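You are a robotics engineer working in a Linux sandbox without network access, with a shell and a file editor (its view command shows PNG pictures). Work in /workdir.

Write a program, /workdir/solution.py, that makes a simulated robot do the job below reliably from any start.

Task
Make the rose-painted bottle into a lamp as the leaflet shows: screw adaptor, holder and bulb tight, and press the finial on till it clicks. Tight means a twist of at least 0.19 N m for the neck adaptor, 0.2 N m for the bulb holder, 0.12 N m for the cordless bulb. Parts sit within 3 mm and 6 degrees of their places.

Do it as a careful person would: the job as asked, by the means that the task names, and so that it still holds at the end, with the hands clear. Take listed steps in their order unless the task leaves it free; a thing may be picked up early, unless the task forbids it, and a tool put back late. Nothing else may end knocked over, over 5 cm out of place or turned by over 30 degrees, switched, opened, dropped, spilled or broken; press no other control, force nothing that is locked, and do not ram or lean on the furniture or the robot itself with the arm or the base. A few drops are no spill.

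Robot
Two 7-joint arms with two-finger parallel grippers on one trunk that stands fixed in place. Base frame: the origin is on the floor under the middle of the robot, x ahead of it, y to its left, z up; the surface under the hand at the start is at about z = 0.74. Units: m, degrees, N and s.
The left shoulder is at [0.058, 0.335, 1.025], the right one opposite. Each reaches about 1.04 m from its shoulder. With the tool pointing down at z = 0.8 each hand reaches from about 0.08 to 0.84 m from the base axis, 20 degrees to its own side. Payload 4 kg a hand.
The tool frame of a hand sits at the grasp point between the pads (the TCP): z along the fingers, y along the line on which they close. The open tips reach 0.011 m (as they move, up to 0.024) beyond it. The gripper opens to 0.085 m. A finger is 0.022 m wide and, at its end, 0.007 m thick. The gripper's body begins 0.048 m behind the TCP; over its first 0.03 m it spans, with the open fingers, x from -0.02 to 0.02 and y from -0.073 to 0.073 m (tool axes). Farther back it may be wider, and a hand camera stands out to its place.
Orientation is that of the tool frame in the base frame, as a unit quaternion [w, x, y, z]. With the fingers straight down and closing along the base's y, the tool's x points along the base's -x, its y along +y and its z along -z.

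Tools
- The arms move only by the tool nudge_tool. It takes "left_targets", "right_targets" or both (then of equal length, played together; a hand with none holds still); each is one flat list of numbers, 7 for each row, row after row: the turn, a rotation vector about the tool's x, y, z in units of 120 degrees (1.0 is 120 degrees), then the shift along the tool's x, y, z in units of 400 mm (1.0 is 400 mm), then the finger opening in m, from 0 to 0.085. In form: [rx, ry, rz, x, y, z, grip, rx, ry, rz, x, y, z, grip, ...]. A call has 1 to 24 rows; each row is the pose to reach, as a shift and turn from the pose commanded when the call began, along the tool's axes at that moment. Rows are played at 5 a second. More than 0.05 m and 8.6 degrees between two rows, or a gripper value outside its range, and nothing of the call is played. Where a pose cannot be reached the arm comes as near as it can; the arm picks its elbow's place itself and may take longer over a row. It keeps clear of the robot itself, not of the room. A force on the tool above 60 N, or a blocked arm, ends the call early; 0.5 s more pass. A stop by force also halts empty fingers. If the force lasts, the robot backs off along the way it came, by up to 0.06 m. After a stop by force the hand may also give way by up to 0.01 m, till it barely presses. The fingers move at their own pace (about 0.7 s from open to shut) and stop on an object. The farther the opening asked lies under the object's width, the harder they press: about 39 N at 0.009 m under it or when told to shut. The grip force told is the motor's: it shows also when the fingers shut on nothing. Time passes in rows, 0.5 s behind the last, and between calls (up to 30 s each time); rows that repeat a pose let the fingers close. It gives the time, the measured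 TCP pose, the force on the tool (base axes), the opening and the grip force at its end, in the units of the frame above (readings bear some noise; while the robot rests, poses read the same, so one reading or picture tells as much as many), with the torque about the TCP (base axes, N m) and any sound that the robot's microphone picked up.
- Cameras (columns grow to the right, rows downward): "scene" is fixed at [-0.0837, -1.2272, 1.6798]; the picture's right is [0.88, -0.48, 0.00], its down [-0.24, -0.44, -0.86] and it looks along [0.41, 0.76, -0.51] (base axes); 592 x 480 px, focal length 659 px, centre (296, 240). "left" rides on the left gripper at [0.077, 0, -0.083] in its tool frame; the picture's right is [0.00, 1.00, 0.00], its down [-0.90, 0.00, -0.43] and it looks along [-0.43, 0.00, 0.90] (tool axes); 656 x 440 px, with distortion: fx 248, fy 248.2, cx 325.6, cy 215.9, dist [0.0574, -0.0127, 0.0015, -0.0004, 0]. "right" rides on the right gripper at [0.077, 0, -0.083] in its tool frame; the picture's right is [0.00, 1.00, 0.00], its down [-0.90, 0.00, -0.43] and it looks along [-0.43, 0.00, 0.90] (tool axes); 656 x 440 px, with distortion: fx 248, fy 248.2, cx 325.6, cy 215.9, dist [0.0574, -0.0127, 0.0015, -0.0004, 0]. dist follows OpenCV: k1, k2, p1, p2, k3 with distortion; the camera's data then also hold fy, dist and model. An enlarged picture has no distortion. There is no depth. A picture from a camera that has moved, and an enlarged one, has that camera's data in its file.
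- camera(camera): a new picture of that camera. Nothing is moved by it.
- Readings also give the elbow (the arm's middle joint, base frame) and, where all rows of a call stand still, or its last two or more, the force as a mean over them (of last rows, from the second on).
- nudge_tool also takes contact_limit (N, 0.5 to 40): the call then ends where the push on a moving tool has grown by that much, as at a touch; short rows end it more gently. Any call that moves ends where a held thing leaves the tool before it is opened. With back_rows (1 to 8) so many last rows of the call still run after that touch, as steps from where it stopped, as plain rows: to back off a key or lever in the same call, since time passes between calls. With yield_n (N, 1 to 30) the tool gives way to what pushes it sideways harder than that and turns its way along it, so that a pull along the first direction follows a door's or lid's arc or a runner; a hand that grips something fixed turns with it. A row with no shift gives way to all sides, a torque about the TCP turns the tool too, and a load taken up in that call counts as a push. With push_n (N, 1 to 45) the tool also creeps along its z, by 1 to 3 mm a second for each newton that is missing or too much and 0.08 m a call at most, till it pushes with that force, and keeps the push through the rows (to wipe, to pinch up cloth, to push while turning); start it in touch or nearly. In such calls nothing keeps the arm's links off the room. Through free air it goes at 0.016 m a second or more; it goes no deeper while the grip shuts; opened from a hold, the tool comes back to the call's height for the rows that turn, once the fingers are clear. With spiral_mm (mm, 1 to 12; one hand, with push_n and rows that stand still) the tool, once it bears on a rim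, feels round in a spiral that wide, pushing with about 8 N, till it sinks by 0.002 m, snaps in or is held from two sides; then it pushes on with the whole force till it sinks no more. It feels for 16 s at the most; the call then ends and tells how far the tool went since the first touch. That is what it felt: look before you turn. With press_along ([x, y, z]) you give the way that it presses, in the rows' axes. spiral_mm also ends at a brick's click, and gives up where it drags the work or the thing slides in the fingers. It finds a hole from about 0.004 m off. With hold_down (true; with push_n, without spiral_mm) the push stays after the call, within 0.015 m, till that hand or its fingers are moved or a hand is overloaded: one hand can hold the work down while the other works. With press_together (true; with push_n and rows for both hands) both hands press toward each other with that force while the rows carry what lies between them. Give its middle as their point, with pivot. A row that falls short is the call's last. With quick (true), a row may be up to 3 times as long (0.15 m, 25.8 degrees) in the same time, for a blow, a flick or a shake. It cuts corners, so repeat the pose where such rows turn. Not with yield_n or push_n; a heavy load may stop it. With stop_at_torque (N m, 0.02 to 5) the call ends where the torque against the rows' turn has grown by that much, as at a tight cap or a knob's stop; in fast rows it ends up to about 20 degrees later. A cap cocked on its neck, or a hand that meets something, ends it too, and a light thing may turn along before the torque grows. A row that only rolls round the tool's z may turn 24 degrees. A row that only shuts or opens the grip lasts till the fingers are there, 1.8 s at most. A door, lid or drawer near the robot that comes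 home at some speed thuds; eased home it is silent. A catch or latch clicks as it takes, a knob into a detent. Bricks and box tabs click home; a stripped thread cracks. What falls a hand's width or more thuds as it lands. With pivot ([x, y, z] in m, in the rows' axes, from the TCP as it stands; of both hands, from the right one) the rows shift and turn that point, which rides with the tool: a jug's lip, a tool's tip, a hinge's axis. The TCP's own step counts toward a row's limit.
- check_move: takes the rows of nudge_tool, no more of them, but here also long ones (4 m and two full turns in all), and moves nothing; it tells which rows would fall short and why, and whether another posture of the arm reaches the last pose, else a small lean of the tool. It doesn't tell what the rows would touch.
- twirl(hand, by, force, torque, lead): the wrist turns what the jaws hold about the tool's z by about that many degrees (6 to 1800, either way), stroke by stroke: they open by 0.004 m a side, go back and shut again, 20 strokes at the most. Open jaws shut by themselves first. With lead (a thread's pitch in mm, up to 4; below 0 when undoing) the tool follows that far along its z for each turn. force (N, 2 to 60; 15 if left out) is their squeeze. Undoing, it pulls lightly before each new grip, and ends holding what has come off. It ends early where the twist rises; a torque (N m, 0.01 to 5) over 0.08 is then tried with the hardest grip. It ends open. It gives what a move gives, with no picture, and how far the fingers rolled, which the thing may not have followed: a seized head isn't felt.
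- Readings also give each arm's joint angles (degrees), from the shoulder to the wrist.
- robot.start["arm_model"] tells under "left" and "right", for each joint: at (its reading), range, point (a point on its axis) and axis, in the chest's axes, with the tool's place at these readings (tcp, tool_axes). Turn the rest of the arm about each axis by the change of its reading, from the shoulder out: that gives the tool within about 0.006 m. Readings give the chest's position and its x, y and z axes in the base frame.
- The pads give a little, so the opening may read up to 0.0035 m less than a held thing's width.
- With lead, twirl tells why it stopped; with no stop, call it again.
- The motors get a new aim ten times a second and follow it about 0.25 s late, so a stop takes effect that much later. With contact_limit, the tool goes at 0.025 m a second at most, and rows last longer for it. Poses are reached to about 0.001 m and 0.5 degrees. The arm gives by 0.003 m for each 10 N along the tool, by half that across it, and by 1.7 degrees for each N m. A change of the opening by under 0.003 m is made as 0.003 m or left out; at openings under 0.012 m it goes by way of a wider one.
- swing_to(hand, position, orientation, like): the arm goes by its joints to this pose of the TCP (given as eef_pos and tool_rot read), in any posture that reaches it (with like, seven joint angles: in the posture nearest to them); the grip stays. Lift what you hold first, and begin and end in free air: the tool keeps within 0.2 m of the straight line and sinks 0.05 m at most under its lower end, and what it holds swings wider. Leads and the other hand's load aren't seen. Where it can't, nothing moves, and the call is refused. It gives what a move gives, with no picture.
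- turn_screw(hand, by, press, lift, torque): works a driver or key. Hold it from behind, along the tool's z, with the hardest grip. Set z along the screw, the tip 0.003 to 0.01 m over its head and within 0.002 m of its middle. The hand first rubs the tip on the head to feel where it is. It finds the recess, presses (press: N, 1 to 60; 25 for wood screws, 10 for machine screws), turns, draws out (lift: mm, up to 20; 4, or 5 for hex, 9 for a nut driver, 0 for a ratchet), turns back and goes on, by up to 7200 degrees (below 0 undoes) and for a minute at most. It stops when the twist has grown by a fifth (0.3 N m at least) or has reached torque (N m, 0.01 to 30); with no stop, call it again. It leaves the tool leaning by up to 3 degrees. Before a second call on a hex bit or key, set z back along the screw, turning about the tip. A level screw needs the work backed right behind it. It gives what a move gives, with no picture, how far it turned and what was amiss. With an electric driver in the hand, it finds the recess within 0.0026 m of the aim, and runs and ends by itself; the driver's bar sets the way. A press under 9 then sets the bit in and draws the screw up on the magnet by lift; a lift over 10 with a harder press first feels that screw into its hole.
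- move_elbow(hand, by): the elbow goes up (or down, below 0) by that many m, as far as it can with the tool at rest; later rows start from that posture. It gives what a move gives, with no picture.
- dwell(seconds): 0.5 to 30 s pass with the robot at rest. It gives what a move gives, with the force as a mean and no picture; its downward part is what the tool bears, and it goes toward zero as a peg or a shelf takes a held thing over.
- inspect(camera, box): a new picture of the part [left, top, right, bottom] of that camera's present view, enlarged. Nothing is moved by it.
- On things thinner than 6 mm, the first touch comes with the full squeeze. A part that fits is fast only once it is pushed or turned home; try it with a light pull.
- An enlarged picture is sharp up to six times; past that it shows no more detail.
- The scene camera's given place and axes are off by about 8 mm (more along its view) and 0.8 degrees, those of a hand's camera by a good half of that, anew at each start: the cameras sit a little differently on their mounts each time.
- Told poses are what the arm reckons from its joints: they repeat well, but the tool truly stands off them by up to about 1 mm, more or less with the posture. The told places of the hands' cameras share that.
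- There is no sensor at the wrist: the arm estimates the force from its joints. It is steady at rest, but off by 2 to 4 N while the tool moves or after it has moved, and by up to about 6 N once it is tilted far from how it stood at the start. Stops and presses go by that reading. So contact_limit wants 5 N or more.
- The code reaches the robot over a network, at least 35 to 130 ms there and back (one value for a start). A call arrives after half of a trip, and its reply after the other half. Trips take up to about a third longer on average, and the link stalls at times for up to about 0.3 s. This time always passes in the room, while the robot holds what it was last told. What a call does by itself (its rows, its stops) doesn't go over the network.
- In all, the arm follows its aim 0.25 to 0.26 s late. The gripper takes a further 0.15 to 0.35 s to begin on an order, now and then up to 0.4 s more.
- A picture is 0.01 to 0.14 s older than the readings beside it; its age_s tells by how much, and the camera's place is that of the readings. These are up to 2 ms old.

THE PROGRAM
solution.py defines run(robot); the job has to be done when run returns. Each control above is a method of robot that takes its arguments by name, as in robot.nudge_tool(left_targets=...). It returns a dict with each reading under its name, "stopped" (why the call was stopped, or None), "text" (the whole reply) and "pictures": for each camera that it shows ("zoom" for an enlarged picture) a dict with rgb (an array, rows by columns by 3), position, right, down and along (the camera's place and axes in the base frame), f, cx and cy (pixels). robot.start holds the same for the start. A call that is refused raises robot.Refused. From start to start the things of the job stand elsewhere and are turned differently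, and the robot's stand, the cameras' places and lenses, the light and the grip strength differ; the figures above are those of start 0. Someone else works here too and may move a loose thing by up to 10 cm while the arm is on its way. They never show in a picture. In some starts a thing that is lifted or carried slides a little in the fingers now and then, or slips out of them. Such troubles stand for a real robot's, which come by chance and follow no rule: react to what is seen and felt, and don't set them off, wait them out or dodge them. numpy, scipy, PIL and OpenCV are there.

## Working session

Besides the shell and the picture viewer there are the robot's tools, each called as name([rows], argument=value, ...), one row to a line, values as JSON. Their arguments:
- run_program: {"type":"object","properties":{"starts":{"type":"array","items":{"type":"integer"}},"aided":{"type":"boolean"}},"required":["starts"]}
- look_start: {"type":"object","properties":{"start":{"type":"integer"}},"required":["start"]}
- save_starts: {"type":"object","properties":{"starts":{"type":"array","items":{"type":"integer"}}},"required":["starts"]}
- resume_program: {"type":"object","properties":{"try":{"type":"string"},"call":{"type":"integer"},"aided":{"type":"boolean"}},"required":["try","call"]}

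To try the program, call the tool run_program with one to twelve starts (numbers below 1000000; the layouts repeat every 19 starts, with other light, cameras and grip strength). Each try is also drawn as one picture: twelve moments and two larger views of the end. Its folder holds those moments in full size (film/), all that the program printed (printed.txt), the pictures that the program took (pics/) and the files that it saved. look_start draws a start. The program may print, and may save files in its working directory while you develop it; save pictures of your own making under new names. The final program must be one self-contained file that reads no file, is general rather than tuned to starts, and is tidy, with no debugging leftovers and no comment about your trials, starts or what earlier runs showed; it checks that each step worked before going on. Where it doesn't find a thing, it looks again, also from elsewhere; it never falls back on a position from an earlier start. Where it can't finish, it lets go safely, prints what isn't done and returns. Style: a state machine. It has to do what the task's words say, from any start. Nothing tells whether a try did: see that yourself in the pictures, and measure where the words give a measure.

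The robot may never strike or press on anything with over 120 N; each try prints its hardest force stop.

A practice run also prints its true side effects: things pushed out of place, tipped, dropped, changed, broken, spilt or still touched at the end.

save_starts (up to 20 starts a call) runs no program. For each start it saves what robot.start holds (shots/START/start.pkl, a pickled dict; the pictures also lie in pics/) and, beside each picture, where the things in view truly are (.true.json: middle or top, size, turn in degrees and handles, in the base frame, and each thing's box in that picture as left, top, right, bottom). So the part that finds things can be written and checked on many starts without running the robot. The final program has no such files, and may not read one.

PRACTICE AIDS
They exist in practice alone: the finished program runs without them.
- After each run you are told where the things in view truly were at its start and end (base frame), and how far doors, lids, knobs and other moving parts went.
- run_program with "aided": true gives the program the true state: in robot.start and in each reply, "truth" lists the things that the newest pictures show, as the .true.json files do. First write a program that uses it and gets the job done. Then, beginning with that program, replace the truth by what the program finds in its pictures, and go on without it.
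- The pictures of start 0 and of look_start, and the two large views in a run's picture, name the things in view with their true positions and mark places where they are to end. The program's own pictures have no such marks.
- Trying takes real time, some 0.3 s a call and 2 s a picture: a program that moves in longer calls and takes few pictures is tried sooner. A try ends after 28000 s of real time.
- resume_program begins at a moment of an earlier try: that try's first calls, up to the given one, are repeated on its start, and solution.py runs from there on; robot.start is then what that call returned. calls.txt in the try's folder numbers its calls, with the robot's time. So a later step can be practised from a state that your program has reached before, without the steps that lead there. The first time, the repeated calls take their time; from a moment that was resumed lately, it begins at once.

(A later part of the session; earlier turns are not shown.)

```bash
cd /workdir; ls; wc -l src/*.py; ls runs | tail -30
```

```text
dev
pics
runs
shots
solution.py
src
start0
view
   133 src/a_math.py
   161 src/b_solids.py
   106 src/c_parts.py
   197 src/d_vision.py
   175 src/e_find.py
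    70 src/f_chain.py
    81 src/g_world.py
   320 src/h_arm.py
   137 src/i_plan.py
   563 src/j_job.py
  1943 total
024_start0
025_start0
026_start0
027_start0
028_start0
029_start0
030_start0
031_start0
032_start0
033_start0
034_start1
034_start2
034_start3
034_start4
035_start3
036_start5
036_start9
037_start9
038_start2
038_start3
038_start6
038_start9
039_start10
039_start11
039_start12
039_start13
039_start28
039_start5
039_start7
039_start8
```

```bash
cd /workdir; cat src/j_job.py
```

```text
# ---------------------------------------------------------------- the job

class Step:
    """One step of the leaflet: a part, the kind it goes on, its seat there (mm), how far above the seat it begins to enter
    and comes to rest by itself (mm), the yaws it may have, and its thread if it has one."""

    def __init__(self, kind, on, seat, rise, rest=0.0, yaws=ROUND, thread=None, turn=0):
        self.kind, self.on, self.rise, self.rest, self.yaws, self.thread = kind, on, rise * MM, rest * MM, yaws, thread
        self.seat = pose(R=rot(UP, turn)) @ pose(np.array(seat) * MM)
        self.highest = self.rest + min(4 * MM, 0.8 * (self.rise - self.rest))


Thread = collections.namedtuple('Thread', 'pitch twist grip')

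STEPS = [
    Step(BOTTLE, FOOT, (0, 0, 12), 16),
    Step(ADAPTOR, BOTTLE, (0, 0, 137), 13, 6, thread=Thread(3.0, 0.34, Grip(ADAPTOR, (0, 0, 14), 35, 46, (3.5,), (0,), stand_off=0.075))),
    Step(DISH, ADAPTOR, (0, 0, 17), 63),
    Step(BLACK_BEAD, ADAPTOR, (0, 0, 25.5), 54.5),
    Step(WHITE_BEAD, ADAPTOR, (0, 0, 38.5), 41.5),
    Step(BLACK_BEAD, ADAPTOR, (0, 0, 51.5), 28.5),
    Step(BASE, ADAPTOR, (0, 0, 64.5), 15.5),
    Step(HOLDER, ADAPTOR, (0, 0, 68), 12, 6, thread=Thread(1.5, 0.34, Grip(HOLDER, (0, 0, 26), 30, 41, (8,), (0,)))),
    Step(BULB, HOLDER, (0, 0, 23), 11, 8, thread=Thread(2.8, 0.24, Grip(BULB, (0, 0, 35.3), 35, 46, (10,), (0,)))),
    *(Step(PANEL, BASE, (36.15, 0, 3.5), 14.1, yaws=TWO_WAYS, turn=turn) for turn in SQUARE),
    Step(ROOF, BASE, (0, 0, 84.5), 7, yaws=SQUARE),
    Step(FINIAL, ROOF, (0, 0, 33), 8, 1),
]
# The tilts at which each kind may rest on the table, the usual one first.
RESTS = {FOOT: [0], BOTTLE: [0, 90], ROOF: [0, 155], BASE: [0, 180], ADAPTOR: [101, 0], DISH: [0, 180], HOLDER: [0, 90, 180],
         BULB: [72], WHITE_BEAD: [0, 90], BLACK_BEAD: [0, 90], FINIAL: [90, 0], PANEL: [90]}
SURVEY = [(0.42, 0.08), (0.66, 0.1), (0.64, 0.36), (0.4, 0.34)]
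STEADY_GRIP = Grip(BOTTLE, (0, 0, 65), 58, 85, (20,), (75, 90), stand_off=0.07)
# The shut fingers wait 12 mm over the finial, with their tips or with their sides.
PRESS_GRIPS = [Grip(FINIAL, (0, 0, 38.2), 0, 0, (1,), (0,), stand_off=0.01), Grip(FINIAL, (0, 0, 48.2), 0, 0, (11,), (90,), stand_off=0.01)]
SHIFT_GRIPS = [Grip(FINIAL, (0, 0, 16), 20, 32, (8,), (tilt,)) for tilt in (0, 45, 70, 90)]
PATIENCE = 9
SEEN = 0.35


class Job:
    """The state machine. Each state is a method that returns the next one."""

    def __init__(self, robot):
        self.robot = robot
        self.world = World([step.kind for step in STEPS] + [FOOT])
        self.arms = [Arm(robot, name, self.world) for name in ('right', 'left')]
        self.arms[0].other, self.arms[1].other = self.arms[::-1]
        self.arm, self.index, self.troubles, self.missing, self.tried = self.arms[0], 0, 0, None, []

    def run(self):
        state = self.survey
        while state:
            try:
                self.world.settle()
                state = state()
            except (Trouble, self.robot.Refused, ValueError) as trouble:
                print(f'step {self.index + 1}: {trouble}')
                self.troubles += 1
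                self.missing = trouble.part if isinstance(trouble, Lost) else self.missing
                state = self.recover if self.troubles < PATIENCE else self.give_up

    @property
    def step(self):
        return STEPS[self.index]

    @property
    def part(self):
        return self.world.parts[self.index]

    @property
    def mate(self):
        return self.first(self.step.on)

    def first(self, kind):
        return next(part for part in self.world.parts if part.kind is kind)

    def seats(self, above=2 * MM):
        """The poses that the part of this step may have, a little above where it comes to rest in the lamp."""
        seat = self.mate.pose @ self.step.seat @ along(self.step.rest + above)
        return np.array([seat @ pose(R=rot(UP, yaw)) for yaw in self.step.yaws])

    # States

    def survey(self):
        """Calibrates the hand cameras, and finds board, parts and clutter."""
        world, views = self.world, []
        for arm in self.arms:
            arm.other.park()
            trust, own = 0, []
            for point in self.survey_points(arm):
                own.append(arm.overlook(point, 0.43))
                if trust < 0.88:
                    mount, hue, score = calibrate(arm.shoot((140, 205, 510, 440)), arm.opening)
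                    if score > trust:
                        arm.mount, grey, trust = mount, hue, score
            arm.wood = wood_hue(own, grey)
            for view in own:
                view.camera, view.wood = view.own[0][1] @ arm.mount, arm.wood
            views += own
        board = find_board(views, (0.15, -0.65), (0.9, 0.65))
        if board.score < 0.55:
            raise Trouble('the rack with the panels is not to be seen')
        world.board = board.pose
        for part, slot in zip((part for part in world.parts if part.kind is PANEL), RACK):
            part.pose = world.board @ slot
        for least, kind in itertools.product((0.65, 0.42), RESTS):
            for part in world.parts:
                if part.kind is kind and part.pose is None:
                    self.spot(part, views, RESTS[kind][:2 if kind is BOTTLE else 1], least)
        world.map_clutter(views)
        return self.pick

    def find(self):
        """Looks for a missing part, first round its last place and then all over the table."""
        part, views = self.missing, []
        hint, part.pose = part.hint if part.pose is None else part.middle, None
        arms = sorted((arm for arm in self.arms if not arm.part), key=lambda arm: 0 if hint is None else -arm.side * hint[1])
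        if hint is not None:
            views += self.look_round(arms[0], flat(hint) + TABLE * UP)
            self.spot(part, views, RESTS[part.kind], 0.55, hint)
        for arm in arms:
            if part.pose is None:
                arm.other.park()
                views += [arm.overlook(point, 0.4) for point in self.survey_points(arm)]
                self.spot(part, views, RESTS[part.kind], 0.55 if arm is not arms[-1] else 0.4)
        part.hint = hint
        if part.pose is None:
            raise Trouble(f'the {part.kind.name} is nowhere to be seen')
        self.world.map_clutter(views)
        self.missing = None
        return self.recover

    def find_lamp(self):
        """Measures anew where the lamp stands, by its foot, and looks whether its newest part is still on it."""
        foot, part, arm = self.first(FOOT), self.part, self.arm.other if self.arm.part else self.arm
        views, loose = self.look_round(arm, foot.middle), World([])
        loose.board, loose.parts = self.world.board, [part for part in self.world.parts if not part.mounted]
        found = search(FOOT, views, loose, foot.middle - 0.22, foot.middle + 0.22, 0)
        if found.score > SEEN:
            self.world.relocate(foot, found.pose)
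            self.world.settle()
        self.missing = None
        if part.mounted and self.refit(part, arm.side_views(apply(part.pose, part.kind.skin))).score < SEEN:
            self.missing, part.mounted = part, False
        return self.recover

    def pick(self):
        """Looks closely at the part of this step, takes it and lifts it."""
        part = self.part
        for needed in (self.mate, part):
            if needed.pose is None:
                raise Lost(needed)
        way = self.way(self.arms, 0.3)
        arm = self.arm = way.arm
        arm.other.park()
        for _ in range(3):
            arm.set_opening(way.grip.opening)
            planned = part.pose @ way.tool
            self.locate(arm, part, planned @ along(-STAND_OFF), way.q)
            way = self.way([arm], 2.0)
            distance, turn = apart(planned, part.pose @ way.tool)
            if distance < 0.025 and turn < 25 and way.grip.opening == arm.asked:
                break
        tool = part.pose @ way.tool
        if turn >= 25:
            arm.travel(tool @ along(-STAND_OFF), way.q)
        arm.set_opening(way.grip.opening)
        self.tried.append(tool)
        arm.take(way.grip, tool)
        arm.part, arm.hold, part.pose = part, inv(way.tool), None
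        self.lift(arm)
        self.check_hold(arm)
        return self.place

    def place(self):
        """Brings the part over its place, lines it up there and lowers it till it rests."""
        arm, part, step, mate = self.arm, self.part, self.step, self.mate
        arm.other.park()
        q, cost = place_costs(arm, arm.grip, self.seats(5 * MM) @ inv(arm.hold), step.rise + HOVER, True, 0.3)
        if not np.isfinite(cost.min()):
            return self.set_down
        seat, planned = step.seat @ pose(R=rot(UP, step.yaws[cost.argmin()])), arm.hold

        def over(height, aside=np.zeros(3)):
            return shifted(mate.pose @ seat @ along(height) @ inv(arm.hold), aside)

        def height():
            return (inv(mate.pose @ seat) @ arm.pose @ arm.hold)[2, 3]

        sight = self.sight_shade if part.kind is ROOF else self.sight_mate
        aim = sight(arm, over(step.rise + HOVER), q[cost.argmin()])
        arm.move(over(step.rise + HOVER, aim))
        self.check_hold(arm, watched=part.kind is BULB or self.troubles > 0)
        distance, turn = apart(planned, arm.hold)
        if distance > 3 * MM or turn > 6:
            raise Trouble('it slid in the hand')
        for aside in aim + self.pecks():
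            arm.move(over(step.rise + 3 * MM, aside), within=0.25 * MM)
            arm.feel(over(step.rise - 4 * MM, aside), row=MM)
            print('entry', height() / MM, step.rise / MM, arm.force)
            if height() < max(step.rise - 2.5 * MM, step.highest):
                break
            arm.move(over(step.rise + 4 * MM, aside))
        else:
            raise Trouble('it does not enter')
        if aim.any():
            arm.move(over(step.rise - 4 * MM, aside - aim))
        if height() > step.rest + 8 * MM:
            arm.feel(over(step.rest + 3 * MM, aside - aim))
        arm.feel(over(step.rest - 4 * MM, aside - aim), row=MM)
        print('rest', height() / MM, step.rest / MM, arm.force)
        if not step.rest - 3 * MM < height() < step.highest:
            raise Trouble('it does not go home')
        part.pose, part.mounted = mate.pose @ seat @ along(step.rest), True
        arm.let_go()
        return self.fasten()

    def fasten(self):
        return self.screw if self.step.thread else self.press if self.part.kind is FINIAL else self.check

    def screw(self):
        """Takes the part from above and twirls it tight, while the other hand steadies the bottle."""
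        part, (pitch, twist, grip) = self.part, self.step.thread
        way = self.reach_over([grip])
        arm = way.arm
        self.steady(arm.other)
        self.locate(arm, part, part.pose @ way.tool @ along(-0.025), way.q)
        arm.take(grip, part.pose @ way.tool)
        tight = False
        for _ in range(6):
            reply = arm.call('twirl', hand=arm.name, by=1080, force=25, torque=twist, lead=pitch)
            tight = 'twist' in (reply['stopped'] or '') and reply['fingers rolled'] < 45
            if tight:
                break
        arm.let_go()
        arm.other.let_go()
        if not tight:
            raise Trouble('it does not come tight')
        part.pose = self.mate.pose @ self.step.seat
        return self.check

    def press(self):
        """Presses the finial down with the shut fingertips, harder and harder, till it clicks."""
        part, world = self.part, self.world
        if 'snap' not in world.sounds:
            way = self.reach_over(PRESS_GRIPS)
            arm = way.arm
            self.locate(arm, part, part.pose @ way.tool, way.q)
            over = part.pose @ way.tool
            arm.move(over, within=0.5 * MM)
            arm.feel(shifted(over, -0.02 * UP), row=2 * MM)
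            for force in (12, 20, 28, 36, 45):
                if 'snap' not in world.sounds:
                    back = shifted(arm.pose, flat(over[:3, 3] - arm.pose[:3, 3]))
                    arm.play([back] * 10, arm.pose, push_n=force, press_along=(-UP @ over[:3, :3]).tolist())
                    print('press', force, (arm.pose[:3, 3] - over[:3, 3]) / MM, arm.force)
            arm.move(shifted(over, 0.01 * UP), row=0.005)
        if 'snap' not in world.sounds:
            raise Trouble('it does not click')
        part.pose = self.mate.pose @ self.step.seat
        return self.check

    def check(self):
        """Looks whether the part sits in its place."""
        part, arm = self.part, self.arm

        def seated(found):
            off = apply(inv(part.pose), found.pose[:3, 3])
            print('check', found.score, off / MM, angle(found.pose[:3, 2], UP))
            return found.score > SEEN and norm(off[:2]) < 4 * MM and abs(off[2]) < 3 * MM and angle(found.pose[:3, 2], UP) < 6

        found = self.refit(part, [arm.look(apply(part.pose, part.kind.skin))])
        if not seated(found):
            found = self.refit(part, self.views(arm, part, arm.pose, arm.q))
            if found.score <= SEEN:
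                raise Lost(part)
            if not seated(found):
                if self.fasten() == self.check:
                    part.pose, part.mounted = found.pose, False
                raise Trouble('it does not sit in its place')
        if part.kind is FINIAL:
            return self.centre
        self.index, self.troubles, self.tried, self.world.sounds = self.index + 1, 0, [], ''
        return self.pick

    def centre(self):
        """The roof has play on the panels: shifts it by the finial till it sits square over the base."""
        arm, finial, roof, base = self.arm, self.part, self.mate, self.first(BASE)
        views = arm.side_views(np.concatenate([apply(part.pose, part.kind.skin) for part in (base, roof)]))
        self.adopt(base, self.refit(base, views))
        found = self.refit(roof, views)
        if found.score < SEEN:
            raise Lost(roof)
        off, spin = flat(apply(found.pose, ROOF.middle) - roof.middle), bearing((found.pose @ inv(roof.pose))[:3, 0])
        print('roof off', off / MM, spin)
        if norm(off) < 1.5 * MM and abs(spin) < 3:
            return self.finish
        self.adopt(roof, found)
        way = self.reach_over(SHIFT_GRIPS)
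        arm = way.arm
        self.locate(arm, roof, finial.pose @ way.tool @ along(-STAND_OFF), way.q)
        arm.take(way.grip, finial.pose @ way.tool)
        arm.move(shifted(turned(finial.pose @ way.tool, rot(UP, -spin), finial.middle), 0.5 * MM * UP - off), within=0.3 * MM, row=MM)
        arm.let_go()
        self.troubles += 1
        return self.centre if self.troubles < PATIENCE else self.give_up

    def set_down(self):
        """Puts the part on a free place of the board, to be taken anew."""
        arm, part = self.arm, self.arm.part
        for rests in self.rests():
            q, cost = place_costs(arm, arm.grip, rests @ inv(arm.hold), LIFT, True, 0.3)
            if np.isfinite(cost.min()):
                break
        else:
            raise Trouble('no way to set it down')
        arm.travel(shifted(rests[cost.argmin()], LIFT * UP) @ inv(arm.hold), q[cost.argmin()])
        arm.feel(shifted(arm.pose, -(LIFT + 0.012) * UP), row=3 * MM)
        part.pose = arm.pose @ arm.hold
        arm.let_go()
        self.troubles += 1
        return self.pick if self.troubles < PATIENCE else self.give_up

    def recover(self):
        """Frees the hands, and decides where to go on."""
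        if self.world.board is None:
            return self.survey
        for arm in (self.arm, self.arm.other):
            self.withdraw(arm)
        if self.missing:
            return self.find_lamp if self.missing.mounted else self.find
        if self.arm.part:
            return self.set_down if self.troubles == 5 and self.part.kind is not PANEL else self.place
        return self.fasten() if self.part.mounted else self.pick

    def give_up(self):
        """Puts down what is in the hand, and tells what is left."""
        for action in (lambda: self.withdraw(self.arm), lambda: self.withdraw(self.arm.other), lambda: self.arm.part and self.set_down()):
            with contextlib.suppress(Trouble, self.robot.Refused, ValueError):
                action()
        print('Not done:', ', '.join(step.kind.name for step in STEPS[self.index:]))
        return self.finish

    def finish(self):
        for arm in self.arms:
            with contextlib.suppress(Trouble, self.robot.Refused):
                arm.park(0.34)

    # Looking

    def survey_points(self, arm):
        """Points of the table to look at; after a trouble they are other ones."""
        jitter = flat(arm.random.uniform(-0.06, 0.06, 3)) * (self.troubles > 0)
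        return [np.array([x, y * arm.side, TABLE]) + jitter for x, y in SURVEY]

    def look_round(self, arm, point):
        """Wide views of the table round a point."""
        arm.other.park()
        views, first = [], arm.random.uniform(0, 120)
        for k in range(3):
            with contextlib.suppress(Trouble):
                views.append(arm.overlook(point + 0.07 * heading(first + 120 * k), 0.3))
        return views

    def spot(self, part, views, tilts, least, near=None):
        """Searches the views for a part, near a point or all over the table."""
        middle, reach = (self.world.board[:3, 3] + 0.045 * X, np.array([0.315, 0.58, 0])) if near is None else (near, 0.2)
        best = Fit(None, least - 0.03)
        for tilt in tilts:
            if views and best.score < 0.75:
                best = better(best, search(part.kind, views, self.world, middle - reach, middle + reach, tilt), 0.03)
        part.pose = best.pose
        if part.kind is FOOT and best.pose is not None:
            part.pose, part.mounted = pose(flat(part.middle) + BOARD_TOP * UP), True

    def views(self, arm, part, base, like, points=None):
        """Two close views of a part from near a tool pose."""
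        others, views = self.world.body([part], part.middle), []
        if points is None:
            skin = part.kind.skin
            points = apply(part.pose, skin[skin[:, 2] > part.kind.height - 0.04] if part.mounted and arm.part else skin)
            points = points[clearance(others, points) > -MM]
        points = points[::1 + len(points) // 100]
        for tool in vantages(arm, base, like, points, others):
            arm.travel(tool, like)
            views.append(arm.look(points))
        return views

    def locate(self, arm, part, base, like):
        """Measures a part's pose anew."""
        self.adopt(part, self.refit(part, self.views(arm, part, base, like)))

    def adopt(self, part, found):
        if found.score < SEEN:
            raise Lost(part)
        self.world.relocate(part, found.pose)

    def refit(self, part, views):
        """The best fit of a part near its last pose."""
        kind, start, others = part.kind, part.pose, self.world.body([part], part.middle)
        if part.mounted:
            lean = 3 if kind in (PANEL, ROOF) else 0.4
            slack, tilt, reach = (2 * MM, 2 * MM, 1.2 * MM), (lean, lean, 5), (6 * MM, 6 * MM, 6 * MM)
            starts = [start @ pose(R=rot(UP, yaw)) for yaw in (range(-42, 45, 6) if kind is BASE else [0])]
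            starts += [start @ pose(R=rot(Y, a)) for a in (-3, 3) if kind is PANEL]
        else:
            slack, tilt, reach = 4 * MM, 12, (0.012, 0.012, 0)
            starts = [turned(start, rot(axis, a), part.middle) for axis in (X, Y, UP) for a in (-15, 15)] + [start]
        found = match(kind, [start], views, slack, tilt, 3 * MM, others)
        if found.score < 0.7:
            starts = [drawn(kind, T, views, grid(reach, 0.0015), others) for T in starts]
            found = better(found, match(kind, starts, views, slack, tilt, 2 * MM, others), 0.03)
        if not part.mounted and angle(found.pose[:3, 2], UP) < 6:
            upright = turned(found.pose, align(found.pose[:3, 2], UP), apply(found.pose, kind.middle))
            found = better(match(kind, [upright], views, slack, (0.05, 0.05, 5), MM, others), found, 0.04)
        return found

    def sight_mate(self, arm, base, like):
        """Measures the part that takes the held one, with the other hand's camera if the load blocks the view;
        returns how far aside of the seat to aim."""
        found = self.refit(self.mate, self.views(arm, self.mate, base, like))
        if found.score < SEEN:
            arm.travel(base, like)
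            found = self.refit(self.mate, [self.watch(arm)])
        self.adopt(self.mate, found)
        return np.zeros(3)

    def sight_shade(self, arm, base, like):
        """Measures the lamp by its bulb and its leaning panels; returns how far aside of the seat their opening is best entered."""
        bulb, panels = self.first(BULB), [part for part in self.world.parts if part.kind is PANEL]
        rims = [apply(panel.pose, PANEL.skin[PANEL.skin[:, 2] > 0.08]) for panel in panels]
        views = self.views(arm, bulb, base, like, np.concatenate(rims + [apply(bulb.pose, BULB.skin[BULB.skin[:, 2] > 0.035])]))
        self.adopt(bulb, self.refit(bulb, views))
        lean, errors = np.zeros(3), []
        for panel in panels:
            found, out = self.refit(panel, views), panel.pose[:3, 0]
            if found.score > SEEN:
                top = apply(found.pose, 2 * PANEL.middle) - apply(panel.pose, 2 * PANEL.middle)
                lean += out * (out @ top)
                errors.append((top[2], bearing((found.pose @ inv(panel.pose))[:3, 0])))
        print('shade', lean / MM, np.array(errors) * (1000, 1))
        higher, spin = np.median(errors or [(0, 0)], 0)
        self.world.relocate(self.mate, self.mate.pose @ pose(higher * UP, rot(UP, spin)))
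        return lean / 4

    def check_hold(self, arm, watched=False):
        """Measures how the part lies in the hand, since it may have slid. If watched, the other hand's camera helps,
        and the part that takes the held one ties the frames of the two arms together."""
        views = []
        if watched and not arm.dropped():
            with contextlib.suppress(Trouble):
                view = self.watch(arm)
                found = self.refit(self.mate, [view])
                if found.score > SEEN:
                    view.camera = inv(arm.pose) @ self.mate.pose @ inv(found.pose) @ view.camera
                    view.own = hand_solids(arm.opening) + moved(self.world.body(near=self.mate.middle), inv(arm.pose))
                    views.append(view)
        views.append(arm.look_at_load())
        if arm.dropped():
            raise Trouble('it slipped out of the hand')
        found = match_load(arm.part.kind, arm.hold, views)
        if found.score < SEEN:
            raise Trouble('it is not seen in the hand')
        arm.hold = found.pose

    def watch(self, arm):
        """The other hand's view, from the side, of the held part and of the part that takes it."""
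        mate, skin, held = self.mate, arm.part.kind.skin, arm.pose @ arm.hold
        end = apply(held, skin[skin[:, 2] < 0.02])
        screens = moved(hand_solids(arm.opening), arm.pose) + self.world.body(near=mate.middle)
        arm.other.face(end.mean(0), Arm.SIDE_RAYS, [
            8 * hidden(screens, end, end.mean(0) - ray).mean() - 4 * (unit(flat(ray)) @ arm.pose[:3, 1]) ** 2 for ray in Arm.SIDE_RAYS])
        view = arm.other.look(np.concatenate([apply(held, skin), apply(mate.pose, mate.kind.skin)]))
        view.own += moved(arm.own(), arm.pose)
        return view

    # Handling

    def rests(self):
        """For each way in which the part of this step may rest, the most upright first: its poses on free places of the board."""
        kind, spots = self.part.kind, self.world.free_spots(self.mate.middle)
        if kind is PANEL:
            yield np.array([self.world.board @ RACK[self.index % 4 - 1] @ pose(2 * MM * UP, rot(UP, yaw)) for yaw in TWO_WAYS])
        for tilt in sorted(RESTS[kind]):
            leans = [rot(UP, a) @ rot(Y, tilt) for a in range(0, 360 if tilt else 90, 45)]
            yield np.array([resting(kind, lean @ rot(UP, yaw), spot, BOARD_TOP + 2 * MM)
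                            for spot in spots for lean in leans for yaw in self.step.yaws])

    def way(self, arms, haste):
        """The best way to bring the part of this step to the lamp, or else to a free place on the way there."""
        goals = itertools.chain([(self.seats(), self.step.rise)], ((rests, 0) for rests in self.rests() if self.troubles))
        for seats, rise in goals:
            way = best_way(arms, self.part, seats, rise + HOVER, haste, self.tried)
            if way.arm:
                return way
        raise Lost(self.part)

    def lift(self, arm):
        """Lifts the held part straight up, clear of the table or of its place in the lamp."""
        below = apply(inv(self.seats(0)[0]), (arm.pose @ arm.hold)[:3, 3])
        rise = self.step.rise + HOVER - self.step.rest - below[2] if norm(below[:2]) < 0.02 else LIFT
        arm.move(shifted(arm.pose, max(rise, 0) * UP), row=0.015)

    def pecks(self):
        """Shifts at which to try to enter a part; the more trouble it gave, the wider they are."""
        ring = [0.8 * MM * (1 + self.troubles // 4) * heading(a + 45 * self.troubles) for a in SQUARE]
        return np.array([np.zeros(3)] + ring * (self.troubles > 1)) @ self.mate.pose[:3, :3].T

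    def withdraw(self, arm):
        """Draws a hand back from what it touches, with its part if it still has it."""
        if arm.dropped():
            part, T, seats = arm.part, arm.pose @ arm.hold, self.seats(0)
            arm.let_go()
            part.hint = T[:3, 3]
            if norm(flat(T[:3, 3] - seats[0, :3, 3])) < 5 * MM:
                part.pose, part.mounted = min(seats, key=lambda seat: apart(seat, T)[1]), True
            else:
                self.missing = part
        elif arm.part:
            if arm.room(apply(arm.pose @ arm.hold, arm.part.kind.skin), 0, False).min() < 5 * MM:
                self.lift(arm)
        elif arm.grip:
            arm.let_go()

    def reach_over(self, grips):
        """Brings the better hand before one of the grasps of this step's mounted part; at the end of its reach it leans a little."""
        part, ways = self.part, []
        for arm, grip, lean in itertools.product(self.arms, grips, (0, 2, 4, 6)):
            hinge = np.cross(part.middle - arm.chain.shoulder, UP) @ part.pose[:3, :3]
            tools = turned(np.eye(4), rot(hinge, lean), grip.point) @ grip.choices[0][:, 0]
            q, cost = place_costs(arm, grip, part.pose @ tools, grip.stand_off - 0.02, haste=0.3, without=[part])
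            sweep = (part.pose @ tools)[:, :3, :3] @ heading(75)
            cost = cost + lean + (arm is not self.arm) + np.abs(q[:, 6]) / 200 - 0.4 * arm.side * sweep[:, 1]
            ways.append(Way(cost.min(), arm, grip, tools[cost.argmin()], q[cost.argmin()]))
        way = min(ways, key=lambda way: way.cost)
        if not np.isfinite(way.cost):
            raise Trouble('no hand reaches over it')
        self.arm = way.arm
        way.arm.other.park()
        way.arm.set_opening(way.grip.opening)
        way.arm.travel(shifted(part.pose @ way.tool, way.grip.stand_off * UP), way.q)
        return way

    def steady(self, arm):
        """Holds the bottle from the side, so that it cannot turn or tip."""
        bottle, grip = self.first(BOTTLE), STEADY_GRIP
        tools = bottle.pose @ grip.choices[0].reshape(-1, 4, 4)
        q, cost = arm.postures(np.stack([tools @ along(-grip.stand_off), tools], 1))
        cost = cost + hand_cost(self.world, tools, grip, [bottle]) + np.tile(grip.choices[1], len(ROUND))
        cost = cost + 1.5 * (1 + arm.side * tools[:, 1, 2]) - 3 * tools[:, 2, 2]
        if not np.isfinite(cost.min()):
            raise Trouble('no way to steady the bottle')
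        tool = tools[cost.argmin()]
        arm.set_opening(WIDE)
        found = self.refit(bottle, self.views(arm, bottle, tool @ along(-grip.stand_off), q[cost.argmin()]))
        if found.score < SEEN:
            raise Lost(bottle)
        arm.take(grip, shifted(tool, flat(apply(found.pose, grip.point) - apply(bottle.pose, grip.point))))


def run(robot):
    Job(robot).run()
```

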